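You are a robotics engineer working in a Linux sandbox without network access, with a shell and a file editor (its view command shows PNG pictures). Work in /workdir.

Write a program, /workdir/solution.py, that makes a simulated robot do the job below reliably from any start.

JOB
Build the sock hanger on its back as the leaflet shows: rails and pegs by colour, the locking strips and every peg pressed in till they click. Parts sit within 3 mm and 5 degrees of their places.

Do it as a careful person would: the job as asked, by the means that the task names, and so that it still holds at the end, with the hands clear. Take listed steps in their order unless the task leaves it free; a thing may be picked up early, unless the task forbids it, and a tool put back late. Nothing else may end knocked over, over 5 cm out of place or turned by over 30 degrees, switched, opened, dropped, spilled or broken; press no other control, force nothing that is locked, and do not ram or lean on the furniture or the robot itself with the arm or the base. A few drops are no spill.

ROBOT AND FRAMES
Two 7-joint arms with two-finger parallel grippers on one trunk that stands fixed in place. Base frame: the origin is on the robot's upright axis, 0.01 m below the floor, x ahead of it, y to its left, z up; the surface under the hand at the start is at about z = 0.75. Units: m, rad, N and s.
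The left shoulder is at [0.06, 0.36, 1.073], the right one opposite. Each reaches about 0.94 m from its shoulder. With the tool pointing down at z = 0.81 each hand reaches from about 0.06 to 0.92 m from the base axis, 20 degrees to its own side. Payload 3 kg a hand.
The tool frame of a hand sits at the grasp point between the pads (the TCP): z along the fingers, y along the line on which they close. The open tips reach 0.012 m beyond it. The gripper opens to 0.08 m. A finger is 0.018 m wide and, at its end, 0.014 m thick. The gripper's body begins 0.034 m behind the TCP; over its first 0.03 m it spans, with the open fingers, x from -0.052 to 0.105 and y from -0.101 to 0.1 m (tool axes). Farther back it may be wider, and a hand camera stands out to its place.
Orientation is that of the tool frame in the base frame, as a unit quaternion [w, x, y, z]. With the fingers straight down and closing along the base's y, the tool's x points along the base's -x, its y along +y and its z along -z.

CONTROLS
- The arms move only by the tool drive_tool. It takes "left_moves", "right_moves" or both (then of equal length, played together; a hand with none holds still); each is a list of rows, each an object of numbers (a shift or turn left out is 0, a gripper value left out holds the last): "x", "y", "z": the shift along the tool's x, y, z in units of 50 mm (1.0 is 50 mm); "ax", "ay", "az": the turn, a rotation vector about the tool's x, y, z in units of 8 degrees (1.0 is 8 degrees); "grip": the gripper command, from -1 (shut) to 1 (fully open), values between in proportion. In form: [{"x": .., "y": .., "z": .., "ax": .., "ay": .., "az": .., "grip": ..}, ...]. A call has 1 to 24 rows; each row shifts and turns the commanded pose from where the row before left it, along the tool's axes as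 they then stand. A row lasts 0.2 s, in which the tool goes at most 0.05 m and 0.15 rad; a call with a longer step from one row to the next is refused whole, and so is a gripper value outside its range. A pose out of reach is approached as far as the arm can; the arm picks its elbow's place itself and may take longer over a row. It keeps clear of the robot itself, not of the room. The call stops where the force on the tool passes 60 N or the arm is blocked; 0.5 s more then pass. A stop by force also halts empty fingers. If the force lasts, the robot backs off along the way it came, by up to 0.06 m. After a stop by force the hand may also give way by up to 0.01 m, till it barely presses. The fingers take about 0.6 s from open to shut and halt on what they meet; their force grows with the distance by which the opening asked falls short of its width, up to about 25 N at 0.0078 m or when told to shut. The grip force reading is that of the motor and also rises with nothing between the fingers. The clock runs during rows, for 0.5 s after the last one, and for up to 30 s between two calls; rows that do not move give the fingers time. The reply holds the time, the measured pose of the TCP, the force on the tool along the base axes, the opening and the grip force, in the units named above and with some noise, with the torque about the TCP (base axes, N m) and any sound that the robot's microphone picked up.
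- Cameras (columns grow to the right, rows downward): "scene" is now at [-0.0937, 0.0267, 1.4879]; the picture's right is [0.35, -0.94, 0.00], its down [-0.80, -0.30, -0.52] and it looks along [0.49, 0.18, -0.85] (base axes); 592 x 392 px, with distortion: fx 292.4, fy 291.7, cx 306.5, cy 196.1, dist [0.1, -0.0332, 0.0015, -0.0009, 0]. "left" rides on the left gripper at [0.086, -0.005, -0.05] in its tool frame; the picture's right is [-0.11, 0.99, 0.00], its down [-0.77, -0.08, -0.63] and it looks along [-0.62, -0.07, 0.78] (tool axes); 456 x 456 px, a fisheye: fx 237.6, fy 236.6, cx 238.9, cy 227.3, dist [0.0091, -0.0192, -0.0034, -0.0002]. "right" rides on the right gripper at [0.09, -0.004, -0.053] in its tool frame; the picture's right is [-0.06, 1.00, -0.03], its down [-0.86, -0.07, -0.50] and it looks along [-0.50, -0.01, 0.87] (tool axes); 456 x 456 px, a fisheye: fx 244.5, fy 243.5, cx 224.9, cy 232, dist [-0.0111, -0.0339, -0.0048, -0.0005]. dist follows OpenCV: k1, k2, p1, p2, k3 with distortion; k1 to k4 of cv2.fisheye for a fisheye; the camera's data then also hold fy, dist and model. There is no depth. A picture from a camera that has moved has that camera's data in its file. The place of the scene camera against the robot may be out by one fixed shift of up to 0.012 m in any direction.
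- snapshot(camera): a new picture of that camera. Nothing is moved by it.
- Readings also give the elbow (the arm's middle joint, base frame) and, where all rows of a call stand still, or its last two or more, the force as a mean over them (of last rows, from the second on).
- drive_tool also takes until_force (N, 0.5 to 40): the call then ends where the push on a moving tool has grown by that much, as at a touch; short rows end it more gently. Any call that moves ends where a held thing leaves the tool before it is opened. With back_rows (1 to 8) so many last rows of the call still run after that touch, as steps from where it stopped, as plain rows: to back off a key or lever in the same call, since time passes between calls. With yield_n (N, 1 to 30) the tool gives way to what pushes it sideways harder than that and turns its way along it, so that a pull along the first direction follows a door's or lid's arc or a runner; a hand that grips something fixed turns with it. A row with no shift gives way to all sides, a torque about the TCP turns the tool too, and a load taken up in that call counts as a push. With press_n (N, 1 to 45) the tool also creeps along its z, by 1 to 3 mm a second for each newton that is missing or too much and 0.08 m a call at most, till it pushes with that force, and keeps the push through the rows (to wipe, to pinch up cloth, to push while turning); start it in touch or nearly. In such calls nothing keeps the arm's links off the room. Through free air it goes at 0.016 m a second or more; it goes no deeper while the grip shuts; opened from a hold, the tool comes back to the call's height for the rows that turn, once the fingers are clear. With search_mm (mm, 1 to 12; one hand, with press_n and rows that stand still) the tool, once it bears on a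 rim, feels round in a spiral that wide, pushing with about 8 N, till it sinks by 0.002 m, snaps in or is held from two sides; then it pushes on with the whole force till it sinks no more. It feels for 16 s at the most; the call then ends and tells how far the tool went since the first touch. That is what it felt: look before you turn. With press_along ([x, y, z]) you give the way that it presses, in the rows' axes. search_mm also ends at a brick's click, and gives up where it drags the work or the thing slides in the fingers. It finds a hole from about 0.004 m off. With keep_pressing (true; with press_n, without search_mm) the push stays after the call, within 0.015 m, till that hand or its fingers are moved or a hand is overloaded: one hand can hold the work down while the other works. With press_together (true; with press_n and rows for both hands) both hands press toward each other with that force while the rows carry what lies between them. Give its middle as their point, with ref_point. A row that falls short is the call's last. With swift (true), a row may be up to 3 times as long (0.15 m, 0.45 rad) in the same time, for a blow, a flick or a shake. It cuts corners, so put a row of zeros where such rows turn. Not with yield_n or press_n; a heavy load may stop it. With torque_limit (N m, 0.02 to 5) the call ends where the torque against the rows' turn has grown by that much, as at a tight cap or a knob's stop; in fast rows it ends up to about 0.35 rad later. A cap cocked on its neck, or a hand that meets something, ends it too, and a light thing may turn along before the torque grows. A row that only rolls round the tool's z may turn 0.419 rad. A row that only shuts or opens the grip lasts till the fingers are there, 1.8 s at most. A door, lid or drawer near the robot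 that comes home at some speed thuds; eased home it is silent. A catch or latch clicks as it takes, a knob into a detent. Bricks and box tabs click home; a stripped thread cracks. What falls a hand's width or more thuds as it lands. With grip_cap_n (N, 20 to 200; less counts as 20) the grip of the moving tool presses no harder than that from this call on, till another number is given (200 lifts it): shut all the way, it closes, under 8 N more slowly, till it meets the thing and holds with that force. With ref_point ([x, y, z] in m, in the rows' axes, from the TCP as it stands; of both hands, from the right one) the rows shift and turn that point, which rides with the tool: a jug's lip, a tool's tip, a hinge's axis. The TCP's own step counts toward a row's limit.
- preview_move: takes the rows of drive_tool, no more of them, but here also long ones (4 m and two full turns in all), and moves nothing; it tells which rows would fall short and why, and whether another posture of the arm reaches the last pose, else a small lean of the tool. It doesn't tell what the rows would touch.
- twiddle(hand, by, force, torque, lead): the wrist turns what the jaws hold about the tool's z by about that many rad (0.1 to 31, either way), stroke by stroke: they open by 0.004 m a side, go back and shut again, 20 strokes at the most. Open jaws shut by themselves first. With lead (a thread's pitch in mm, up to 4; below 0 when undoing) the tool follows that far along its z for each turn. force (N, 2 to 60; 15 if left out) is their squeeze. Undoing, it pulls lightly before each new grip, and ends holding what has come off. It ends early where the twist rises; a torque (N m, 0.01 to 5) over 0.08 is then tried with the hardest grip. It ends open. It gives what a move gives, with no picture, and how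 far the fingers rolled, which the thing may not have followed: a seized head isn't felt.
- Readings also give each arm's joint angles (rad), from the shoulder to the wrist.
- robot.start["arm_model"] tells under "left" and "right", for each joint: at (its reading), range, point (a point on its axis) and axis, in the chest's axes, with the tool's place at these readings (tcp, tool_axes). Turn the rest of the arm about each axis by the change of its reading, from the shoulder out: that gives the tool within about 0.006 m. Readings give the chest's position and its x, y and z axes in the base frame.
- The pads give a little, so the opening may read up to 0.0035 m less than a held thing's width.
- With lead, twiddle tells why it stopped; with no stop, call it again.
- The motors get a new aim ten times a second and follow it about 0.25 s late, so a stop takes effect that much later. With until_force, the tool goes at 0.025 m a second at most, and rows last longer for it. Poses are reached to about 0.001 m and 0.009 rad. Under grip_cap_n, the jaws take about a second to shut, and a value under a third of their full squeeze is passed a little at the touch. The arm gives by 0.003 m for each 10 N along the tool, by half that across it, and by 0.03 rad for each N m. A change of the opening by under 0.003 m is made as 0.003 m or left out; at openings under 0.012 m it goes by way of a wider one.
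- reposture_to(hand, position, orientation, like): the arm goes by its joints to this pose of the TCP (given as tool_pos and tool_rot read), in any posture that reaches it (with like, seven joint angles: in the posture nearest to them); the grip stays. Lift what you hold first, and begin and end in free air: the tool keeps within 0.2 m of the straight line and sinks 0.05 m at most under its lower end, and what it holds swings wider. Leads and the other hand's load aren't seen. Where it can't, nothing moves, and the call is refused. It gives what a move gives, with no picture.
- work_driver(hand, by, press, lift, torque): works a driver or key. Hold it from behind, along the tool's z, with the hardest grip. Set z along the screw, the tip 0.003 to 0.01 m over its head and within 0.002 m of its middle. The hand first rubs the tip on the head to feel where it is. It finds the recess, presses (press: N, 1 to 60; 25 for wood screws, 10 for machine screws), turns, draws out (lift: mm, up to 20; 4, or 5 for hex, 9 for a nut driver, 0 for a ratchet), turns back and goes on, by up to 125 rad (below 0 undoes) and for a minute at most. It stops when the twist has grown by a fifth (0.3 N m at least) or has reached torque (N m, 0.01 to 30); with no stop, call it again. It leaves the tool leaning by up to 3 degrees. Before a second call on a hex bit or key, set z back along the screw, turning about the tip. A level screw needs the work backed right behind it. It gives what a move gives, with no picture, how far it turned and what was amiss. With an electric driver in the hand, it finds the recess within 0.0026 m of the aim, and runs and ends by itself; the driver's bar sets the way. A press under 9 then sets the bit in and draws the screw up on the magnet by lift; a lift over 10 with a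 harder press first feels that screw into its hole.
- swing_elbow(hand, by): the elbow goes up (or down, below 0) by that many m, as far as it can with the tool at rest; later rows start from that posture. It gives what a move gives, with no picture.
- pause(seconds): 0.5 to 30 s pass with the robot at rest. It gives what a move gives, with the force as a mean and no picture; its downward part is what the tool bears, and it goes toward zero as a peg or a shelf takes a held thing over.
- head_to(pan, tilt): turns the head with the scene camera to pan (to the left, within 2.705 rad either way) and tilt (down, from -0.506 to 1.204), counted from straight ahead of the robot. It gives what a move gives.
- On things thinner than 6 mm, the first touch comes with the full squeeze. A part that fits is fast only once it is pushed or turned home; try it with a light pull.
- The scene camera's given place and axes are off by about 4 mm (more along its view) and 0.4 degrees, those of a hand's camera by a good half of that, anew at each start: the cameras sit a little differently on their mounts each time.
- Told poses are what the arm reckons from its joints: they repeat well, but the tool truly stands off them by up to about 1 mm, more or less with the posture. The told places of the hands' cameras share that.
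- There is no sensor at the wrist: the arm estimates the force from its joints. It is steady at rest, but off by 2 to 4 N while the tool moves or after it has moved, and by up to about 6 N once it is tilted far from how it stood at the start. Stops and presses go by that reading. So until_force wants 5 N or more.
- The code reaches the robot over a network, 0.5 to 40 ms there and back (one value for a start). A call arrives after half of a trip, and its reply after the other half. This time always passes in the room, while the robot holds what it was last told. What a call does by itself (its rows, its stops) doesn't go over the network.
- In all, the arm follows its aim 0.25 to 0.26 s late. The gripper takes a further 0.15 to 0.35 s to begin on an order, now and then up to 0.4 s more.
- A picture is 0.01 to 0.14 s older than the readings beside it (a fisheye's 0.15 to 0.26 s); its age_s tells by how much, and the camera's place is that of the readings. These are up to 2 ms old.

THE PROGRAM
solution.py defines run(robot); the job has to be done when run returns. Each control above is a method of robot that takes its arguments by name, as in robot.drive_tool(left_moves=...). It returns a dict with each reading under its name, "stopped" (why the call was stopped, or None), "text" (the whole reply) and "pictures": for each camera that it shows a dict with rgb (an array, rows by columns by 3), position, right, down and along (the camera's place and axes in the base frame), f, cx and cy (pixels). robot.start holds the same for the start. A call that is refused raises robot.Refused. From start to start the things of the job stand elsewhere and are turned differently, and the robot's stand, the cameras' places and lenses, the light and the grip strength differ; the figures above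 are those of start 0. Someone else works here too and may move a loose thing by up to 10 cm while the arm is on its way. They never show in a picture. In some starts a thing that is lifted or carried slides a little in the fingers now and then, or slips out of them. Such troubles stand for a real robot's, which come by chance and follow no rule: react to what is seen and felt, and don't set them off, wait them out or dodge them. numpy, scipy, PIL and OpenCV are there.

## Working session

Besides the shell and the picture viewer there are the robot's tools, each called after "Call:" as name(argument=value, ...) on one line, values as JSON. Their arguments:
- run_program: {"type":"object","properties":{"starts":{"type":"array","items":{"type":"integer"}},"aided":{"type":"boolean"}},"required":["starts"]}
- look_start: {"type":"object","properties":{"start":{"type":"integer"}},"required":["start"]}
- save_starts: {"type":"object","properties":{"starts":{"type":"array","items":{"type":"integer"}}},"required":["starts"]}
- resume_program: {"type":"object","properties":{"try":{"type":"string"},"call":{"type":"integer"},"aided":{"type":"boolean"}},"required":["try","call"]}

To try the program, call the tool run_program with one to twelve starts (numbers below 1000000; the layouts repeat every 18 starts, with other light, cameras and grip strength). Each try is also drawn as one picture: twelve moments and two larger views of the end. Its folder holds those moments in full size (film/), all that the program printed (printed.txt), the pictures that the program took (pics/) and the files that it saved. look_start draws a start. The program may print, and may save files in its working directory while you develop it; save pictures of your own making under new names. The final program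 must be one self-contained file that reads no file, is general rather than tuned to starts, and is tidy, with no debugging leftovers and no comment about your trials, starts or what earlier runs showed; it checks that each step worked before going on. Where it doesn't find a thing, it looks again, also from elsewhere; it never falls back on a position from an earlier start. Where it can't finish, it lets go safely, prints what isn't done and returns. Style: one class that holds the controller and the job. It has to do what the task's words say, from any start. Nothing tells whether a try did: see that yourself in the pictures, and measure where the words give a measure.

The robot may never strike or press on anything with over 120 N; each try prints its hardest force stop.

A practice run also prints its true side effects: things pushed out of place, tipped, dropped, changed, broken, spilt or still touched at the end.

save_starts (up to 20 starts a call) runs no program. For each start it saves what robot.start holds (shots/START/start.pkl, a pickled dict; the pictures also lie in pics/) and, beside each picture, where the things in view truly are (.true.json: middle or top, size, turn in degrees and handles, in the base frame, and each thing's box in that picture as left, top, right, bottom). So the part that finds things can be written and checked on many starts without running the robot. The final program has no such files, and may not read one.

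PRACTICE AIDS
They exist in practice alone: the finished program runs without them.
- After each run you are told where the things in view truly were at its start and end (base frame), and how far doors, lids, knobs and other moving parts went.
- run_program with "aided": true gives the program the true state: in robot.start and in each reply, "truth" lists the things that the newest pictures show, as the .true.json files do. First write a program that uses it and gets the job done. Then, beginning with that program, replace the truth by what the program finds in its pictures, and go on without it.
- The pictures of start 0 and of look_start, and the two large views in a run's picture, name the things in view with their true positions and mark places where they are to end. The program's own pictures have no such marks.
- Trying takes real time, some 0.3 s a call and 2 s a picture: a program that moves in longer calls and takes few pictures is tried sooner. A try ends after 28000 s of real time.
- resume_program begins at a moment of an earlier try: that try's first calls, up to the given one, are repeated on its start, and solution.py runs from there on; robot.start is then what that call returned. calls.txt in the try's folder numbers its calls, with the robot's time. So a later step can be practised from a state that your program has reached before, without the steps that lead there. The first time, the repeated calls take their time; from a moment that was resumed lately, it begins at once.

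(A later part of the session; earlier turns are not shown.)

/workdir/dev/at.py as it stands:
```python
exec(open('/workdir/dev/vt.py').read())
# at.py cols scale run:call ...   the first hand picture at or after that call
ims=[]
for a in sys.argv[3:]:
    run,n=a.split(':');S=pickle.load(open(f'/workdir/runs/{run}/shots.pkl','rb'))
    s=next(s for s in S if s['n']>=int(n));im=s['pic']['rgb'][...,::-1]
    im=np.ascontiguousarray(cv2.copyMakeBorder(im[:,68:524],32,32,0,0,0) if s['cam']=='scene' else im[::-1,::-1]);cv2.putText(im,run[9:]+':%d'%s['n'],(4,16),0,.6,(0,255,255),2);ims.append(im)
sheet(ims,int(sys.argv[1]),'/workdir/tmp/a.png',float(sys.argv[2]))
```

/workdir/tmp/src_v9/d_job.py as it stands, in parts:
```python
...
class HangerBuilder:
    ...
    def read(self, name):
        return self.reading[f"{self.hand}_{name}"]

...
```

Call:
run_program(starts=[169,170,171,172], aided=true)

```text
start 169: the program ran to its end; ended at 775 s after 380 calls; force stops 0; side effects: none; picture: runs/045_start169/film.png
truly, at the start (base frame, m): hanger frame middle [0.63, 0.185, 0.759], turned -83.0 degrees; blue rail middle [0.502, 0.457, 0.753], turned -55.0 degrees; yellow rail middle [0.452, 0.148, 0.753], turned 11.0 degrees; green rail middle [0.68, 0.374, 0.753], turned -66.0 degrees; pink rail middle [0.481, 0.347, 0.753], turned -82.0 degrees; blue swivel peg middle [0.714, -0.076, 0.786], turned 40.0 degrees; blue swivel peg middle [0.709, -0.007, 0.786], turned -24.0 degrees; blue swivel peg middle [0.788, -0.134, 0.786], turned 177.0 degrees; yellow swivel peg middle [0.677, -0.048, 0.786], turned -50.0 degrees; yellow swivel peg middle [0.682, -0.117, 0.786], turned -141.0 degrees; yellow swivel peg middle [0.746, -0.036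, 0.786], turned -12.0 degrees; green swivel peg middle [0.751, -0.105, 0.786], turned -124.0 degrees; green swivel peg middle [0.82, -0.094, 0.786], turned 5.0 degrees; green swivel peg middle [0.645, -0.088, 0.786], turned -74.0 degrees; pink swivel peg middle [0.756, -0.175, 0.786], turned 170.0 degrees; pink swivel peg middle [0.719, -0.146, 0.786], turned -158.0 degrees
truly, at the end (base frame, m): hanger frame middle [0.632, 0.184, 0.759], turned -83.0 degrees; blue rail middle [0.618, 0.284, 0.76], turned -83.0 degrees; yellow rail middle [0.627, 0.217, 0.76], turned 97.0 degrees; green rail middle [0.635, 0.15, 0.76], turned -83.0 degrees; pink rail middle [0.645, 0.083, 0.76], turned -83.0 degrees; blue swivel peg middle [0.57, 0.278, 0.792], turned 97.0 degrees; blue swivel peg middle [0.619, 0.284, 0.791], turned 97.0 degrees; blue swivel peg middle [0.693, 0.089, 0.791], turned -83.0 degrees; yellow swivel peg middle [0.677, -0.048, 0.786], turned -50.0 degrees; yellow swivel peg middle [0.682, -0.118, 0.786], turned -141.0 degrees; yellow swivel peg middle [0.746, -0.036, 0.786], turned -12.0 degrees; green swivel peg middle [0.751, -0.106, 0.786], turned -124.0 degrees; green swivel peg middle [0.82, -0.094, 0.786], turned 5.0 degrees; green swivel peg middle [0.646, -0.089, 0.786], turned -74.0 degrees; pink swivel peg middle [0.756, -0.175, 0.786], turned 170.0 degrees; pink swivel peg middle [0.719, -0.147, 0.786], turned -158.0 degrees
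s0.936 G37  gRl. yRl. bRl. pRl. oSlw.P! oSlw.P! bPl<DROP@198>(LOST@198)(face seat t0 z12)l..! bPls-4.! bPr<thud@289><DROP@290>(LOST@290)(face 1 t0 z-0)r(down@311)(LOST@315)(face 1 t0 z1)r{kick@339 z3 t1}H(LOST@340)(face 1 t0 z0)lHs-4f11.4 tilts 
turn min((choice for choice in choices if choice[1]), key=lambda choice: self.direct_plan(*choice).cost)
ValueError: min() iterable argument is empty

start 170: the program ran to its end; ended at 503 s after 298 calls; force stops 0; side effects: sa blue peg1 was dropped, not set down; picture: runs/045_start170/film.png
truly, at the start (base frame, m): hanger frame middle [0.572, -0.08, 0.753], turned 78.0 degrees; blue rail middle [0.724, 0.249, 0.746], turned -120.0 degrees; yellow rail middle [0.589, 0.139, 0.746], turned -88.0 degrees; green rail middle [0.716, 0.392, 0.746], turned -157.0 degrees; pink rail middle [0.684, 0.218, 0.746], turned -120.0 degrees; blue swivel peg middle [0.545, -0.337, 0.781], turned -115.0 degrees; blue swivel peg middle [0.475, -0.426, 0.781], turned -90.0 degrees; blue swivel peg middle [0.591, -0.394, 0.781], turned -109.0 degrees; yellow swivel peg middle [0.552, -0.288, 0.781], turned -168.0 degrees; yellow swivel peg middle [0.583, -0.443, 0.781], turned -76.0 degrees; yellow swivel peg middle [0.599, -0.345, 0.781], turned 65.0 degrees; green swivel peg middle [0.537, -0.386, 0.781], turned -144.0 degrees; green swivel peg middle [0.606, -0.296, 0.781], turned -136.0 degrees; green swivel peg middle [0.498, -0.279, 0.781], turned -143.0 degrees; pink swivel peg middle [0.491, -0.328, 0.781], turned 129.0 degrees; pink swivel peg middle [0.483, -0.377, 0.781], turned 103.0 degrees
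truly, at the end (base frame, m): hanger frame middle [0.603, -0.083, 0.753], turned 78.0 degrees; blue rail middle [0.58, -0.188, 0.754], turned -102.0 degrees; yellow rail middle [0.596, -0.117, 0.754], turned -102.0 degrees; green rail middle [0.61, -0.048, 0.754], turned -102.0 degrees; pink rail middle [0.626, 0.022, 0.754], turned -102.0 degrees; blue swivel peg middle [0.544, -0.337, 0.781], turned -115.0 degrees; blue swivel peg middle [0.497, -0.361, 0.762], turned -33.0 degrees; blue swivel peg middle [0.591, -0.395, 0.781], turned -109.0 degrees; yellow swivel peg middle [0.552, -0.288, 0.781], turned -168.0 degrees; yellow swivel peg middle [0.583, -0.444, 0.781], turned -76.0 degrees; yellow swivel peg middle [0.598, -0.345, 0.781], turned 65.0 degrees; green swivel peg middle [0.537, -0.386, 0.781], turned -144.0 degrees; green swivel peg middle [0.606, -0.296, 0.781], turned -136.0 degrees; green swivel peg middle [0.498, -0.279, 0.781], turned -143.0 degrees; pink swivel peg middle [0.481, -0.316, 0.781], turned 122.0 degrees; pink swivel peg middle [0.647, -0.128, 0.787], turned 78.0 degrees
Stopped: the pink peg 3 won't go home. Not put in: blue peg, blue peg, blue peg, yellow peg, yellow peg, yellow peg, green peg, green peg, green peg, pink peg, pink peg, pink peg.
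s0.991 G25  yRl. gRlww. pRl. bRl[c17]. oSl.P! oSl.P! bPr<thud@208><DROP@209>(LOST@209)(face 1 t4 z19)[room@216 pPrf9.2 pP/30.5:30?/27.4:30?/0.0:30 sh0.00?/31.0:30?/28.0:30?/0.0:30 sh0.00?/30.7:30?/27.4:30?/0.0:30 sh0.00?/30.8:30?/27.8:30?/0.0:30 sh0.00?/31.0:30?/28.0:30?/0.0:30 sh0.00?/30.6:30?/28.0:30?/0.0:30 sh0.00?/30.7:30?/27.7:30?/0.0:30 sh0.00?/27.1:30?/0.0:30 sh0.00?/30.6:30?/27.8:30?/0.0:30 sh0.00?/30.8:30?/28.1:30?/0.0:30 sh0.00?/30.6:30? tilts 91,30,

start 171: the program ran to its end; ended at 1539 s after 750 calls; force stops 0; side effects: none; picture: runs/045_start171/film.png
truly, at the start (base frame, m): hanger frame middle [0.519, -0.018, 0.761], turned -90.0 degrees; blue rail middle [0.484, 0.348, 0.755], turned 116.0 degrees; yellow rail middle [0.63, 0.428, 0.755], turned 93.0 degrees; green rail middle [0.546, 0.185, 0.755], turned 97.0 degrees; pink rail middle [0.674, -0.019, 0.755], turned -180.0 degrees; blue swivel peg middle [0.683, -0.347, 0.789], turned -14.0 degrees; blue swivel peg middle [0.51, -0.314, 0.789], turned -152.0 degrees; blue swivel peg middle [0.607, -0.418, 0.789], turned 17.0 degrees; yellow swivel peg middle [0.645, -0.382, 0.789], turned -132.0 degrees; yellow swivel peg middle [0.581, -0.313, 0.789], turned -94.0 degrees; yellow swivel peg middle [0.548, -0.279, 0.789], turned 22.0 degrees; green swivel peg middle [0.543, -0.349, 0.789], turned -110.0 degrees; green swivel peg middle [0.575, -0.383, 0.789], turned -26.0 degrees; green swivel peg middle [0.651, -0.312, 0.789], turned -51.0 degrees; pink swivel peg middle [0.586, -0.243, 0.789], turned -146.0 degrees; pink swivel peg middle [0.618, -0.278, 0.789], turned -44.0 degrees
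truly, at the end (base frame, m): hanger frame middle [0.514, -0.018, 0.761], turned -91.0 degrees; blue rail middle [0.516, 0.084, 0.762], turned 89.0 degrees; yellow rail middle [0.514, 0.016, 0.762], turned 89.0 degrees; green rail middle [0.513, -0.053, 0.762], turned 89.0 degrees; pink rail middle [0.511, -0.12, 0.762], turned -91.0 degrees; blue swivel peg middle [0.565, 0.083, 0.794], turned -91.0 degrees; blue swivel peg middle [0.516, 0.084, 0.795], turned -91.0 degrees; blue swivel peg middle [0.467, 0.085, 0.794], turned -92.0 degrees; yellow swivel peg middle [0.563, 0.015, 0.794], turned -91.0 degrees; yellow swivel peg middle [0.514, 0.016, 0.795], turned -91.0 degrees; yellow swivel peg middle [0.465, 0.016, 0.795], turned 89.0 degrees; green swivel peg middle [0.563, -0.054, 0.794], turned -91.0 degrees; green swivel peg middle [0.513, -0.053, 0.794], turned -92.0 degrees; green swivel peg middle [0.464, -0.052, 0.794], turned -91.0 degrees; pink swivel peg middle [0.462, -0.119, 0.794], turned -92.0 degrees; pink swivel peg middle [0.511, -0.12, 0.794], turned -91.0 degrees
The sock hanger is built.
s0.943 G22  yRl. gRl. bRl. pRl. oSl! oSl! bPr<DROP@163>(LOST@163)(face 1 t13 z4)[room@170][CART@170(search white frame@179) [ 1. -2. -0.]](LOST@179)(face 0 t0 z-1) bPr{kick@205 z7 t3}Hs-8f7.4.l![CART@241(search white frame@253) [-1. -1. -0.]] bPr<DROP@262>(LOST@262)(face 0 t0 z2)r(down@276)(LOST@281)(face 0 t0 z-2)r{kick@307 z5 t3}Hs-8f6.7s-2! bPr<thud@339><DROP@340>(LOST@340)(face 1 t4 z4)r(down@353)(LOST@358)(face 1 t0 z0)rHs-4! | yPr<DROP@413>(LOST@413)(face 1 t15 z7)[room@420][CART@420(search white frame@429) [ 2.  0. -0.]](LOST@429)(face 1 t0 z-0) yPrHs-2.ls-4.rf8.5[CART@505(search white frame@514) [-0. -1. -0.]]r.! yPr! yPrs-3! | gPr.s3.! gPr.s3! gPr!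 | pPr! pPr.! pPr! | tilts

start 172: the program ran to its end; ended at 2067 s after 1003 calls; force stops 0; side effects: none; picture: runs/045_start172/film.png
truly, at the start (base frame, m): hanger frame middle [0.597, 0.147, 0.745], turned -71.0 degrees; blue rail middle [0.527, 0.452, 0.739], turned -84.0 degrees; yellow rail middle [0.695, 0.55, 0.739], turned -171.0 degrees; green rail middle [0.554, 0.318, 0.739], turned 98.0 degrees; pink rail middle [0.632, 0.379, 0.739], turned -99.0 degrees; blue swivel peg middle [0.519, -0.25, 0.773], turned -171.0 degrees; blue swivel peg middle [0.518, -0.203, 0.773], turned -59.0 degrees; blue swivel peg middle [0.568, -0.153, 0.773], turned 169.0 degrees; yellow swivel peg middle [0.462, -0.109, 0.773], turned -75.0 degrees; yellow swivel peg middle [0.571, -0.248, 0.773], turned 16.0 degrees; yellow swivel peg middle [0.515, -0.108, 0.773], turned -82.0 degrees; green swivel peg middle [0.516, -0.155, 0.773], turned -17.0 degrees; green swivel peg middle [0.567, -0.106, 0.773], turned -66.0 degrees; green swivel peg middle [0.467, -0.252, 0.773], turned 169.0 degrees; pink swivel peg middle [0.464, -0.157, 0.773], turned 98.0 degrees; pink swivel peg middle [0.465, -0.204, 0.773], turned -145.0 degrees
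truly, at the end (base frame, m): hanger frame middle [0.588, 0.139, 0.745], turned -74.0 degrees; blue rail middle [0.559, 0.237, 0.747], turned -74.0 degrees; yellow rail middle [0.579, 0.172, 0.747], turned -74.0 degrees; green rail middle [0.597, 0.105, 0.747], turned 106.0 degrees; pink rail middle [0.617, 0.04, 0.747], turned -74.0 degrees; blue swivel peg middle [0.512, 0.223, 0.779], turned -75.0 degrees; blue swivel peg middle [0.559, 0.237, 0.778], turned -74.0 degrees; blue swivel peg middle [0.606, 0.251, 0.778], turned -74.0 degrees; yellow swivel peg middle [0.532, 0.158, 0.778], turned -74.0 degrees; yellow swivel peg middle [0.579, 0.172, 0.778], turned -73.0 degrees; yellow swivel peg middle [0.626, 0.186, 0.778], turned 106.0 degrees; green swivel peg middle [0.645, 0.119, 0.778], turned -74.0 degrees; green swivel peg middle [0.597, 0.105, 0.778], turned 107.0 degrees; green swivel peg middle [0.549, 0.091, 0.779], turned 106.0 degrees; pink swivel peg middle [0.569, 0.026, 0.778], turned 107.0 degrees; pink swivel peg middle [0.617, 0.04, 0.778], turned -73.0 degrees
The sock hanger is built.
s0.945 G39  gRl. bRl. pRl. yRlw{slid@114 0 -4 t4}{slid@115 -1 5 t0}w. oSl! oSw(LOST@141)(face 0 t0 z-0)(DRAG@137 c7 [-29. -30.  -0.])l.P! bPl.s-2! bPl.! bPl<DROP@238>(LOST@238)(face 1 t9 z5)[room@245][CART@245(search white frame@254) [2. 1. 0.]](LOST@254)(face 0 t0 z-0) bPl{kick@279 z4 t3}Hs-7f4.0s-4f8.3[CART@297(search white frame@308) [2. 0. 0.]](SHORT@309)l! |/0.1:0 sh0.42 yPr<DROP@347>(LOST@347)(face 1 t0 z1)[room@354](LOST@360)(face 1 t12 z5)?[c15][room@367 gPrs-2f8.2 yPrf0.9f0.8f2.0f8.6 gPrf8.5][room@454 pPrf9.8][room@471]w(LOST@475)(face 1 t13 z4)(DRAG@471 c17 [-1. 18. -1.])r(down@488)(LOST@492)(face 1 t0 z0)rH.! yPl<thud@550><DROP@551>(LOST@551)(face 1 t21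 z10)[room@558 gPlf9.0][room@579][CART@579(search white frame@588) [-1.  0. -0.]](LOST@588)(face 1 t0 z-0) yPlHf9.0[CART@625(search white frame@636) [0. 1. 0.]]r.! yPr! |/0.3:0 sh0.40 pPrf8.3 gPr..! gPr<DROP@764>(LOST@764)(face 1 t27 z13)(LOST@782)(face 1 t25 z13)?(LOST@796)(face 1 t23 z12)?(LOST@810)(face 1 t20 z11)?[room@817][CART@817(search white frame@826) [0. 1. 0.]](LOST@826)(face 1 t0 z0) gPlHs-4f10.6[CART@863(search white frame@872) [ 1.  1. -0.]]r.! gPr{slid@925 4 10 t4}! |/4.0:4 sh0.40 pPr! pPr! pPr! |/0.5:0 sh0.43 tilts 3,
```

```bash
cd /workdir && python3 dev/tr.py 045_start169 372 9 | cut -c1-170; echo ======; python3 dev/tr.py 045_start170 "take blue rail" 9 | cut -c1-150; echo =====; python3 dev/tr.py 045_start170 "== pink peg 3" 6 | cut -c1-150 | grep -v "fit pink peg"; python3 dev/at.py 3 0.9 045_start170:213 045_start170:235 045_start170:239
```

```text
372 r 2 692.9 88.6 810.3 y 7.3 L0.1 -0.4 F [0.5 0.5 -0.3] g11.3 34.9  | [-0. 0.2 2.7] t0/0.4
373 r 2 692.9 88.9 810.2 y 7.3 L-0.4 -0.1 F [1.5 0.8 4.1] g11.3 34.8  | [0. 0.1 2.8] t0/0.3
374 r 2 692.8 88.6 810.1 y 7.0 L0.2 -0.4 F [0.7 -0.1 7.6] g11.3 35.3  | [0.1 0.2 1.9] t0/0.5
375 r 2 693.0 88.5 807.9 y 7.0 L0.2 -0.4 F [0.3 -0.3 9.4] g11.3 35.1  | [-0.1 0.3 2.1] t0/0.5
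376 r 2 693.3 88.8 806.0 y 7.5 L-0.1 -0.2 F [-1.1 0.9 10.0] g11.3 34.6 {'heard': 'snap'} | [-0.4 0.2 2.1] t0/0.3
377 r 2 693.2 88.9 806.6 y 7.5 L-0.3 0.0 F [0.8 0.7 0.8] g11.3 35.0  | [-0.2 0.1 2.4] t0/0.3
 pushed blue peg 5 -2.9 True first touch [0.1 -0.1 2.4]
378 r 1 693.2 89.0 806.8 y 7.5 L-0.3 0.0 F [0.8 0.6 1.1] g19.2 0.0 
379 r 5 692.8 89.0 857.2 y 7.5 L-0.3 0.0 F [1.4 0.3 -0.1] g19.2 0.0 
380 snapshot scene #82 after blue peg 5
Traceback (most recent call last):
 File "solution.py" line 1753 in run
 job.build()
 ~~~~~~~~~^^
 File "solution.py" line 1890 in build
 super().build()
 ~~~~~~~~~~~~~^^
 File "solution.py" line 1767 in build
 super().build()
 ~~~~~~~~~~~~~^^
 File "solution.py" line 1674 in build
 self.install(*self.next_part(step))
 ~~~~~~~~~~~~~~^^^^^^
 File "solution.py" line 1652 in next_part
 return min((choice for choice in choices if choice[1]) key=lambda choice: self.direct_plan(*choice).cost)
ValueError: min() iterable argument is empty


======
-- take blue rail left 17.10 [-45. 0. 17.95 0. 4. 0.] gap 33.9 to white frame 0 -0.108
114 l 12 687.6 270.6 807.1 y -30.0 L-0.1 3.9 F [-1.4 -0.5 -1.1] g34.2 0.1 
115 snapshot left #35 take blue rail
 fit blue rail 1 v 1 at [723.3 249. 738.8] -30.1 d [0.04 0.02 -0.88 0. -0.12 0.04] sup 1.00 share 1.00 n 163
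116 l 2 686.4 269.6 794.5 y -30.5 L0.4 3.7 F [-0.2 0.1 -0.5] g34.2 0.1 
117 l 1 uf12 684.6 272.0 756.7 y -30.0 L-0.3 3.8 F [-1.1 -0.7 0.0] g34.2 0.1 
118 l 1 {'grip_cap_n': 36} 684.7 271.9 756.6 y -30.0 L-0.3 3.8 F [-1.1 -0.8 -0.1] g15.3 25.2 
119 l 3 683.9 272.6 774.1 y -30.0 L-0.3 3.9 F [-0.4 -0.9 -2.6] g15.3 24.9  | [0.3 0.1 0.] t0/0.4
120 l 18 538.7 -179.3 814.5 y -11.9 L0.1 3.9 F [-0.9 -0.7 -0.2] g15.3 25.4  | [0.3 0.7 0.6] t0/0.1
121 snapshot left #36 line blue rail
 fit blue rail 1 v 1 at [583. -188.7 796.3] -11.9 d [0.37 -0.1 -0.32 0.06 0.01 0.07] sup 0.85 share 0.90 n 108
 fit blue rail 1 v 1 at [583.2 -188.8 796.2] -11.9 d [0.63 -0.11 -0.44 0.04 -0.1 0.07] sup 0.92 share 0.94 n 108
 fit white frame 4 v 1 at [603.1 -82.2 739.8] -11.7 d [-0.11 0.03 0.36 -0.01 -0.07 0.03] sup 0.81 share 0.84 n 571
 hold changed [0.37 -0.1 -0.32 0.06 0.01 0.07]
122 l 6 537.1 -177.4 807.4 y -11.3 L0.1 4.0 F [-0.9 0.4 -0.1] g15.3 25.2  | [-0.3 -0.8 0.1] t0/0.1
=====
== pink peg 3
-- take pink peg 3 right 0.45 [0. 0. 45.68 0. 0. 0.] gap 29.9 to yellow rail -0.052000000000000005 0
236 r 12 490.5 -326.9 842.5 y 37.9 L-0.0 -0.1 F [1.2 -0.3 -0.2] g30.0 0.0 
237 snapshot right #52 take pink peg 3
 fit wood block 11 v 1 at [540.6 -361.7 739.5] -8.9 d [-0.44 -0.19 0.08 -0.03 -0.04 0.24] sup 0.87 share 0.92 n 111
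 stance 30.5 share 0.74 true [30]
-- take pink peg 3 right 2.86 [0. 0. 47.68 0. -16. 0.] gap 29.9 to yellow rail 0.0 0
238 r 10 455.2 -294.4 829.9 y 35.2 L-31.1 -14.5 F [1.5 1.7 -1.7] g30.0 0.0 
239 snapshot right #53 take pink peg 3
 fit wood block 11 v 1 at [540.6 -361.4 739.5] -8.9 d [-0.01 0.27 0.04 0.01 -0.05 -0.06] sup 0.97 share 0.99 n 104
 stance 27.4 share 0.72 true [30]
-- take pink peg 3 right 3.59 [0. 0. 54.12 0. -12. 0.] gap 29.9 to yellow rail 0.0 0
240 r 8 466.0 -291.9 839.8 y 44.9 L-25.6 -1.5 F [1.4 0.2 -0.6] g30.0 0.0 
241 snapshot right #54 take pink peg 3
 fit wood block 11 v 1 at [540.6 -361.9 739.7] -8.9 d [-0. -0.41 0.28 -0. -0.06 0.] sup 0.95 share 0.98 n 110
 stance 0.0 share 0.00 true [30]
-- take pink peg 3 right 0.46 [0. 0. 45.68 0. 0. 0.] gap 29.9 to yellow rail -0.052000000000000005 0
```

View /workdir/tmp/a.png

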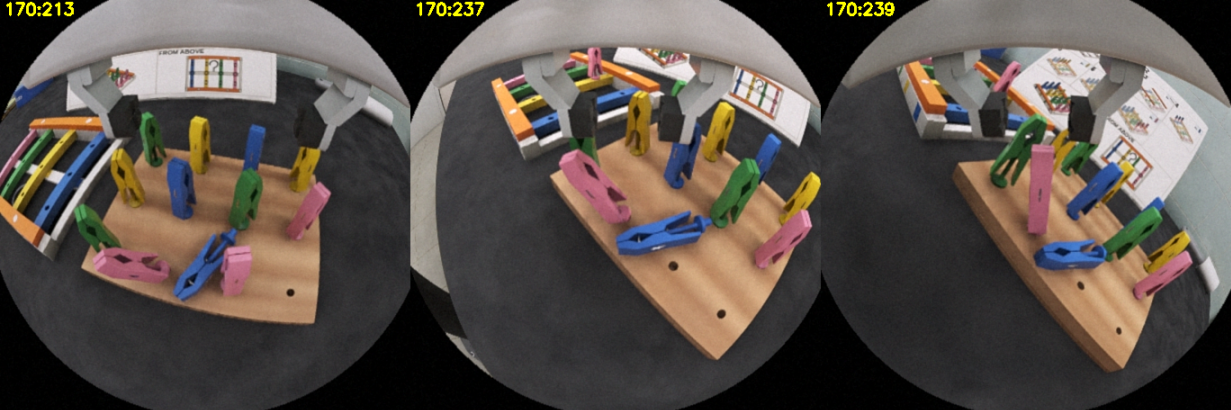

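```bash
cd /workdir && python3 - <<'EOF'
import glob,re
for f in sorted(glob.glob('runs/0[2-4]*/trace.txt')):
    L=open(f).read().split('\n');room=False;o=[];nb=0;ts=0
    for i,l in enumerate(L):
        if 'until_force' in l and "'snap'" in l: ts+=1
        if l.startswith('-- make room'): room=True
        m=re.match(r'-- take (\w+) peg .* to (\w+) (rail|block)',l)
        if m and m[3]=='block' and not room: nb+=1
        if m and m[3]=='rail' and m[1]!=m[2]:
            nx=next((k for k in L[i+1:] if 'pushed' in k or '-- take' in k),'')
            if 'pushed' in nx:
                w=nx.replace('[',' ').replace(']',' ').split()
                o.append(('g' if room else 'S')+'%s/%s%s'%(w[-1],w[4],'!' if w[5]=='True' else ''))
    if o or nb or ts: print(f[5:-10],'block',nb,'touchsnap',ts,*o)
EOF
```

```text
020_start38 block 0 touchsnap 2
020_start51 block 0 touchsnap 2
020_start52 block 0 touchsnap 1
022_start36 block 0 touchsnap 3
022_start44 block 0 touchsnap 1
022_start48 block 0 touchsnap 1
022_start51 block 0 touchsnap 2
023_start71 block 0 touchsnap 4
024_start55 block 0 touchsnap 1
024_start60 block 0 touchsnap 1
024_start61 block 1 touchsnap 4
024_start62 block 0 touchsnap 1
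025_start64 block 0 touchsnap 1
025_start67 block 0 touchsnap 3
025_start68 block 0 touchsnap 2
027_start72 block 0 touchsnap 2
028_start79 block 0 touchsnap 2
029_start80 block 0 touchsnap 1
030_start81 block 0 touchsnap 2
031_start81 block 0 touchsnap 2
032_start84 block 0 touchsnap 1
032_start85 block 0 touchsnap 1
033_start86 block 0 touchsnap 1
033_start87 block 0 touchsnap 1
033_start89 block 0 touchsnap 2
033_start90 block 0 touchsnap 2 g0.3/0.1 g7.5/-0.0 g6.3/-1.2 g-0.6/-0.9
033_start91 block 0 touchsnap 8
035_start93 block 0 touchsnap 3
035_start95 block 0 touchsnap 2
035_start96 block 0 touchsnap 4
036_start154 block 0 touchsnap 2
036_start94 block 0 touchsnap 2
036_start97 block 1 touchsnap 2
039_start160 block 0 touchsnap 1
039_start161 block 0 touchsnap 2
039_start162 block 0 touchsnap 2
041_start166 block 0 touchsnap 3
041_start167 block 0 touchsnap 2
041_start168 block 0 touchsnap 0 g0.3/0.1 g0.5/0.3 g5.2/-8.4! g0.2/0.1 g6.6/0.4! g0.6/-15.1
045_start169 block 1 touchsnap 0
045_start170 block 0 touchsnap 0 g7.8/-0.3
045_start171 block 0 touchsnap 2
045_start172 block 0 touchsnap 1 g6.4/0.3 g7.8/7.6 g-1.1/-1.3
```

```bash
cd /workdir && wc -l src/*.py && sed -n 1,360p src/d_job.py
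```

```text
  325 src/a_geometry.py
  272 src/b_vision.py
   64 src/c_reach.py
 1029 src/d_job.py
 1690 total


# ---------------------------------------------------------------- the job

def grips(tips, offsets=(0,), pitch=0, roll=0, yaws=(0, 180)):
    """A choice of grips, in mm and degrees. `tips` maps the fingertips' height over the underside to a cost."""
    return Record(tips=tips, offsets=offsets, pitches=range(-pitch, pitch + 1, 4),
                  rolls=range(-roll, roll + 1, 6), yaws=np.array(yaws) * DEG)


GRIPS = {
    "rail": grips({3: 0, 5.5: 0.3}, range(-75, 76, 15), 12, 12),
    "strip": grips({3: 0}, range(-100, 101, 20), 12, 12),
    "peg": grips({34: 0, 41: 1.5, 48: 4}, pitch=16),
}
GRIPS_TO_PASS_ON = {  # these leave room for the other hand
    "rail": grips({3: 0}, (-30, -45, -60), roll=12),
    "strip": grips({4: 0}, (-20, -40, -60, -80), roll=12),
    "peg": grips({2.5: 0}, (-16,), yaws=(0,)),
}
GRIPS_TO_FETCH = {**GRIPS, "peg": grips({2.5: 0, 5: 1, 7.5: 3, 12: 5}, (-16, 0, 12, 24), 36, 12,
                                        [end + skew for end in (0, 180) for skew in (0, 20, -20, 40, -40)])}
PLAIN_GRIPS = {kind: grips(choice.tips, choice.offsets) for kind, choice in GRIPS_TO_FETCH.items()}
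RESTS = {"rail": (0, 128, -128), "strip": (0, 45, -45)}  # where a bar can lie across the frame, in mm
ENTRY = {"rail": FRAME_TOP - SLOT_FLOOR, "strip": STUD_HEIGHT, "peg": STEM}  # how deep a part goes in
CALIBRATION_VIEWS = ((0.21, 0, 0, -8), (0.13, 0, -75, 20), (0.11, -0.08, 0, 0),  # height, aside, yaw and pitch
                     (0.11, 0.08, 0, 0), (0.13, 0, 75, 20), (0.08, 0, 20, -12))
ON_TABLE = spread(4, 4, 1, 0.2, 0.2, 2)
ROUGHLY = spread(8, 8, 1, 0.2, 0.2, 3), (12, 8, 5, 3, 2)
UPRIGHT = [(0, 0)], spread(0.2, 0.2, 0.1, 0.1, 0.1, 15), (3, 2, 2)  # a peg's leans to try, its play, search radii
LEANING = ([(0, 0), (0, 8), (0, -8), (0, 16), (0, -16), (11, 0), (-11, 0)],
           spread(0.5, 0.5, 0.5, 5, 5, 8), (8, 5, 3, 2, 2))
WIGGLE = np.array([(1, 1, 0), (1, -1, 0), (1, 0, 1), (1, 0, -1),
                   (-1, 0, -1), (-1, 0, 1), (-1, -1, 0), (-1, 1, 0), (0, 0, 0)])
NUDGES = [shift(x * MM / 2, y * MM) @ turn(y=-x / 92)  # half shift, half swing: they move a peg's tip by x and y mm
          for x, y in ((0, 0), (0, 0), (1.6, 0), (-1.6, 0), (3.2, 0), (-3.2, 0), (0, 1.4), (0, -1.4),
                       (2, 1.4), (-2, -1.4), (2, -1.4), (-2, 1.4), (4.8, 0), (-4.8, 0))]
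SAG = 28 * MM  # how far a part can slide down in the fingers and still be held
DOWN = 2.7 * MM  # how near its full depth a part is felt when it is in
LOOK_HEIGHT = 50 * MM
LIGHT_PUSH, FIRM_PUSH = 14, 49
MOST_GIVE = 60 * MM  # more than the arm yields under a firm push
GRIP_FORCE, PAD_GIVE = 36, 0.4 * MM
ASLANT, ASKEW = 3 * DEG, 25 * DEG  # the lean that is too much in a hole, and in the hand
AWKWARD, BLOCKED = 9, 60  # the costs beyond which a grip is worth a detour, and isn't tried


class Stuck(Exception):
    """The job can't go on."""


class HangerBuilder:
    def __init__(self, robot):
        self.robot = robot
        self.reading = robot.start
        self.hand = None  # the hand at work; the other one is parked
        self.load = self.hold = None  # the part in that hand, and its pose there
        self.mounts = dict.fromkeys((*HANDS, "scene"), np.eye(4))
        self.scale, self.table = 1.0, 0.745
        self.height_errors = {}  # by how much each calibrated arm reckons its hand too high
        self.frame, self.block = thing_of("frame", "white"), thing_of("block", "wood")
        self.leaflet, self.tin = thing_of("leaflet", "white"), thing_of("tin", "blue")
        self.rails = [thing_of("rail", colour) for colour in COLOURS]
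        self.strips = [thing_of("strip", "orange", number) for number in (1, 2)]
        self.things = [self.frame, self.block, self.leaflet, self.tin, *self.rails, *self.strips]
        self.steps, self.stands = [], []  # the seats step by step, and the holes of the block
        self.ground = None  # an outline within which there surely is table
        self.clicked = False

    # ------------------------------------------------------------ what is where

    def group(self, base):
        return [base] + [thing for thing in self.things if thing.base is base]

    def others(self, *but):
        return [thing for thing in self.things if thing.pose is not None and thing not in but]

    def size(self, thing):
        return 1.0 if thing in (self.leaflet, self.tin) else self.scale

    def solids(self, *but):
        return [(thing.pose, thing.shape.boxes * self.size(thing)) for thing in self.others(*but)]

    def obstacles(self, *but):
        return np.concatenate([np.zeros((0, 3))] + [carry(thing.pose, thing.shape.skin * self.size(thing))
                                                    for thing in self.others(*but)])

    def room(self, pose, gap, points):
        """How far each box of the hand is from the points and from the table."""
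        boxes = hand_boxes(gap)
        return np.minimum(box_distance(points, pose, boxes), (boxes * pose[2, :3]).min(1).sum(1) + pose[2, 3] - self.table)

    def note_pose(self, thing, pose):
        for rider in self.group(thing)[1:]:
            rider.pose = pose @ inv(thing.pose) @ rider.pose
        thing.pose = pose

    def note_seat(self, part, seat, pose):
        part.seat, part.base, part.pose = seat, seat and seat.base, pose

    def seat_in(self, holder, kind, colour, x, y, z, yaw=0.0):
        return Record(name=f"{holder.name} {x} {y}", holder=holder, kind=kind, colour=colour,
                      base=self.block if holder is self.block else self.frame,
                      place=level(*np.array([x, y, z]) * self.scale, yaw))

    def over_frame(self, part):
        return np.all(abs(inv(self.frame.pose) @ part.pose)[:2, 3] / self.scale < FRAME_HALF)

    def free(self, seats, *but):
        return [seat for seat in seats if all(thing.seat is not seat for thing in self.others(*but))]

    def free_holes(self):
        return self.free(sum(self.steps[2:], self.stands))

    # ------------------------------------------------------------ moving

    def read(self, name):
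        return self.reading[f"{self.hand}_{name}"]

    def pose(self):
        pose = shift(*self.read("tool_pos"))
        pose[:3, :3] = Rotation.from_quat(np.roll(self.read("tool_rot"), -1)).as_matrix()
        return raised(pose @ TOOL_TO_HAND, -self.height_errors.get(self.hand, 0))

    def drive(self, way=(), gap=None, stride=45 * MM, still=0, **options):
        """Moves the hand through the poses. Returns why it was stopped, or None."""
        poses = [self.pose()]
        for pose in way:
            poses += straight(poses[-1], pose, stride)
        tools = [pose @ TOOL_TO_HAND for pose in poses]
        rows = [dict(zip(ROW_KEYS, (untwist(inv(a) @ b) / ROW_UNITS).tolist())) for a, b in zip(tools, tools[1:])]
        rows += [{} for _ in range(still if rows else max(still, 1))]
        if gap is not None:
            rows[0]["grip"] = float(np.clip(2 * gap / FULLY_OPEN - 1, -1, 1))
        for first in range(0, len(rows), 24):
            self.reading = self.robot.drive_tool(**{f"{self.hand}_moves": rows[first:first + 24]}, **options)
            self.clicked |= any(sound in str(self.reading.get("heard")) for sound in ("snap", "click"))
            if self.reading["stopped"]:
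                break
        if self.load:
            self.load.pose = self.pose() @ self.hold
        return self.reading["stopped"]

    def lifted_clear(self, pose, points, gap):
        """The pose, raised till the hand and its load are well clear of the points."""
        points = points[norm(points[:, :2] - pose[:2, 3], axis=1) < 0.27]
        while True:
            pose = within_reach(self.hand, pose)
            room = self.room(pose, gap, points).min()
            if self.load:
                boxes = self.load.shape.boxes * self.scale + np.array(box(8 * MM, 8 * MM, -SAG, 0.1))
                room = min(room, box_distance(points, pose @ self.hold, boxes).min())
            if room > 12 * MM:
                return pose
            pose = raised(pose, 5 * MM)

    def glide(self, goal, gap=None):
        """Goes to the goal as low as the things on the way allow. Tells whether the joints had the travel."""
        points, goal = self.obstacles(self.load), within_reach(self.hand, goal)
        way = [self.lifted_clear(pose, points, max(gap or 0, self.read("finger_gap")))
               for pose in sweep(self.hand, self.pose(), goal)]
        heights = np.array([max(pose[2, 3], 0 if self.load else self.table + 0.11) for pose in way])
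        heights = np.maximum.reduce([heights, np.r_[heights[1:], 0], np.r_[0, heights[:-1]]])
        heights = np.minimum(np.maximum.accumulate(heights), np.maximum.accumulate(heights[::-1])[::-1])
        way = [within_reach(self.hand, at_height(pose, z)) for pose, z in zip(way, heights)]
        stopped = self.drive(way + run_in(goal), gap, still=2)
        if stopped and "left the tool" not in stopped:
            raise Stuck(f"the {self.hand} arm was stopped on its way")
        return "at its end" not in self.reading["text"]

    def travel(self, goal, gap=None):
        """Goes to the goal, by way of a better posture where a joint runs out of travel."""
        if not self.glide(goal, gap):
            self.unwind()
            self.glide(goal, gap)

    def square_up(self, pose):
        """Goes to a pose high over the table and brings the elbow back over the arm there."""
        self.glide(pose)
        quaternion = Rotation.from_matrix((pose @ TOOL_TO_HAND)[:3, :3]).as_quat()
        with suppress(self.robot.Refused):
            self.reading = self.robot.reposture_to(
                hand=self.hand, position=pose[:3, 3].tolist(), orientation=np.roll(quaternion, 1).tolist(),
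                like=[float(heading(pose)), -0.4, 0.0, 2.5, 0.0, 1.0, 0.0])

    def unwind(self):
        self.square_up(level(*shoulder(self.hand), 10 * DEG * SIDE[self.hand]) @ shift(0.42, 0, -0.01))

    def park(self):
        self.square_up(level(*shoulder(self.hand), 65 * DEG * SIDE[self.hand]) @ shift(0.46, 0, -0.03))

    def use(self, hand):
        if self.hand not in (None, hand):
            self.park()
        self.hand = hand

    # ------------------------------------------------------------ looking

    def look(self, camera=None):
        camera = camera or self.hand
        picture = self.robot.snapshot(camera=camera)["pictures"][camera]
        pose = raised(camera_pose(picture) @ self.mounts[camera], -self.height_errors.get(camera, 0))
        if camera == "scene":
            return view_of(picture, pose)
        return view_of(picture, pose, self.pose(), self.read("finger_gap"))

    def look_at(self, pose, height=0.15, aside=0.0, yaw=0, pitch=0):
        over = level(*pose[:2, 3], self.table + height, bearing(self.hand, pose) + yaw * DEG)
        self.travel(over @ shift(0.01, aside) @ turn(y=pitch * DEG), None if self.load else FULLY_OPEN)
        return self.look()

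    def look_round(self, pose, height, turned):
        return [self.look_at(pose, height, 0, yaw + turned, abs(yaw) / 5) for yaw in (52, 0, -52)]

    def measure(self, thing, views, guess=None, loose=ON_TABLE, radii=(7, 4, 2.5, 2)):
        """Fits a thing, with all that sits in it, near where it is expected. Tells whether it is there."""
        group = self.group(thing)
        result = fit(group, thing.pose if guess is None else guess, views, self.size(thing), loose,
                     self.solids(*group), radii)
        if thing in (self.frame, self.block):
            result.pose = level(*result.pose[:2, 3], self.table, heading(result.pose))
        seen = (result.share if thing.kind == "peg" else result.support) > 0.4
        if seen:
            self.note_pose(thing, result.pose)
        return seen

    def guesses(self, thing, views):
        """Poses on the table at which the views show the thing's outline."""
        colours = {thing.colour} | {member.colour for member in self.group(thing) if member.kind == "strip"}
        chart = top_map(views, colours, self.table + 0.7 * thing.shape.size[2], self.solids(*self.others(self.load)),
                        COLOURS if thing in (self.frame, self.block) else ())
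        before = 0.0 if thing.pose is None else heading(thing.pose)
        poses = [level(x, y, self.table, before + wrap(yaw - before, np.pi)) for score, x, y, yaw
                 in matches(chart, thing.shape.boxes * self.size(thing), 4, thing is self.leaflet) if score > 0.35]
        twins = [other for other in self.others(thing) if (other.kind, other.colour) == (thing.kind, thing.colour)]
        return [pose for pose in poses if apart(pose, self.frame.pose)[0] < (0.9 if thing is self.tin else 0.72)
                and all(apart(pose, twin.pose)[0] > 28 * MM for twin in twins)]

    def search(self, thing, views):
        """Finds a thing anywhere on the table. The views grow by those that this takes."""
        elsewhere, visits = [0.0, 0.25, 0.5, -0.25], []
        while len(visits) < 8:
            for guess in self.guesses(thing, views)[:2]:
                skin = carry(guess, thing.shape.skin[::5] * self.size(thing))
                near = [view for view in views if apart(view.pose, guess)[0] < 0.4]
                own = [view for place, view in visits if apart(guess, place)[0] < 40 * MM]
                if own or any(in_sight(view, skin).mean() > 0.85 for view in near):
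                    choices = [view for view in views if view.hand is not None], own
                    if any(self.measure(thing, some, guess, *ROUGHLY) for some in choices):
                        return
                if not own:
                    views.append(self.look_at(guess))
                    visits.append((guess, views[-1]))
                    break
            else:
                if not elsewhere:
                    break
                place = shift(y=elsewhere.pop(0) * SIDE[self.hand]) @ self.frame.pose
                views += [self.look_at(place, 0.22), self.look("scene")]
        raise Stuck(f"the {thing.name} is nowhere to be seen")

    # ------------------------------------------------------------ the survey

    def spot_frame(self, view):
        """Finds the frame before its size and the table's height are known."""
        chart = top_map([view], ["white"], self.table + FRAME_TOP / 2)
        (_, x, y, yaw), size = max((matches(chart, self.frame.shape.boxes * k, 1)[0], k)
                                   for k in (0.88, 0.94, 1.0, 1.06, 1.12))
        result = fit([self.frame], level(x, y, self.table, yaw), [view], size, spread(8, 8, 0.1, 0.3, 0.3, 3),
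                     radii=(10, 7, 4, 2, 2), camera_loose=np.r_[np.full(6, 1e-6), 0.1])
        if result.support > 0.5:
            self.frame.pose, self.scale = result.pose, result.scale
        return result.support > 0.5

    def find_frame(self):
        pan, head_tilt = self.reading["head pan, tilt"]
        for turned in (0.0, 0.35, -0.35):
            if turned:
                self.reading = self.robot.head_to(pan=pan + turned, tilt=head_tilt)
            if self.spot_frame(self.look("scene")):
                return
        raise Stuck("the frame is nowhere to be seen")

    def calibrate(self):
        """Fits the hand camera's mount, the kit's scale and the table's height to views of the frame."""
        camera_loose = np.r_[spread(1.6, 1.6, 3, 0.25, 0.25, 0.25), 0.06]
        for needed in (0.72, 0.6, 0.5):
            views = [self.look_at(self.frame.pose, *where) for where in CALIBRATION_VIEWS]
            for _ in filter(self.spot_frame, views):
                result = fit([self.frame], self.frame.pose, views, self.scale, spread(8, 8, 20, 0.2, 0.2, 3),
                             radii=(14, 10, 6, 3, 2, 2), camera_loose=camera_loose)
                if result.support > needed:
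                    self.table = self.table if self.height_errors else result.pose[2, 3]
                    self.height_errors[self.hand] = error = result.pose[2, 3] - self.table
                    self.frame.pose = raised(result.pose, -error)
                    self.scale, self.mounts[self.hand] = result.scale, result.mount
                    for view in views:
                        view.pose = raised(view.pose @ result.mount, -error)
                    return views
        raise Stuck("the frame can't be measured")

    def colour_at(self, points, views, solids=()):
        votes = [np.mean(np.concatenate([[0], *(sample(mask(view, colour), project(view, points))
                                                [in_sight(view, points, solids)] for view in views)]))
                 for colour in COLOURS]
        return COLOURS[np.argmax(votes)] if max(votes) > 0.3 else None

    def find_seats(self, views):
        """Lists the leaflet's steps. The marks on the frame's spine tell which rail goes where."""
        marks = [self.colour_at(carry(self.frame.pose, box_tops([box(4 * MM, 8 * MM, 0, 6 * MM, y=y)]) * self.scale),
                                views) for y in SLOT_Y]
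        if set(marks) != set(COLOURS):
            raise Stuck("the colour marks on the frame can't be read")
        self.steps = [
            [self.seat_in(self.frame, "rail", colour, 0, y, SLOT_FLOOR) for colour, y in zip(marks, SLOT_Y)],
            [self.seat_in(self.frame, "strip", "orange", x, 0, FRAME_TOP, np.pi / 2) for x in (BEAM_X, -BEAM_X)],
            *([self.seat_in(rail, "peg", rail.colour, x, 0, RAIL[2] - STEM) for x in HOLE_X] for rail in self.rails)]

    def standing_fit(self, colour, seat, views, solids, posture=UPRIGHT, yaws=range(0, 180, 30)):
        """The best fit of a peg that stands in the seat."""
        peg, (leans, loose, radii) = thing_of("peg", colour), posture
        guesses = [seat.holder.pose @ seat.place @ turn(z=yaw * DEG) @ turn(x * DEG, y * DEG)
                   for yaw, (x, y) in product(yaws, leans)]
        best = max((fit([peg], guess, views, self.scale, loose, solids, radii) for guess in guesses),
                   key=lambda result: result.share - tilt(result.pose))
        return Record(**vars(best), shape=peg.shape, seat=seat)

    def pegs_in_block(self, views):
        solids = [(self.block.pose @ stand.place, SHAPES["peg"].boxes * self.scale) for stand in self.stands]
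        for i, stand in enumerate(self.stands):
            around = solids[:i] + solids[i + 1:] + self.solids()
            colour = self.colour_at(carry(solids[i][0], [(0, 0, z * MM) for z in range(42, 63, 4)]), views, around)
            if colour:
                peg = thing_of("peg", colour, i + 1)
                self.note_seat(peg, stand, self.standing_fit(colour, stand, views, around).pose)
                yield peg

    def find_pegs(self, views):
        self.stands = [self.seat_in(self.block, "peg", None, x, y, BLOCK[2] - STEM) for x, y in BLOCK_HOLES]
        for turned in (0, 20, -20):
            self.search(self.block, views)
            views = self.look_round(self.block.pose, 0.17, turned)
            pegs = list(self.pegs_in_block(views)) if self.measure(self.block, views) else []
            if sorted(peg.colour for peg in pegs) == sorted(COLOURS * len(HOLE_X)):
                self.things += pegs
                return
        raise Stuck("the pegs can't be made out")

    def survey(self):
        for hand in HANDS:
            self.use(hand)
        self.park()
        self.find_frame()
        overview = self.look("scene")
        self.find_pegs([overview, *self.calibrate()])
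        self.tin.pose = next(iter(self.guesses(self.tin, [overview])), None)
        self.use("left")
        views = [self.look("scene"), *self.calibrate()]
        self.find_seats(views[1:])
        views += [self.look_at(shift(0.03, aside) @ self.frame.pose, 0.19) for aside in (0.26, 0.48)]
```

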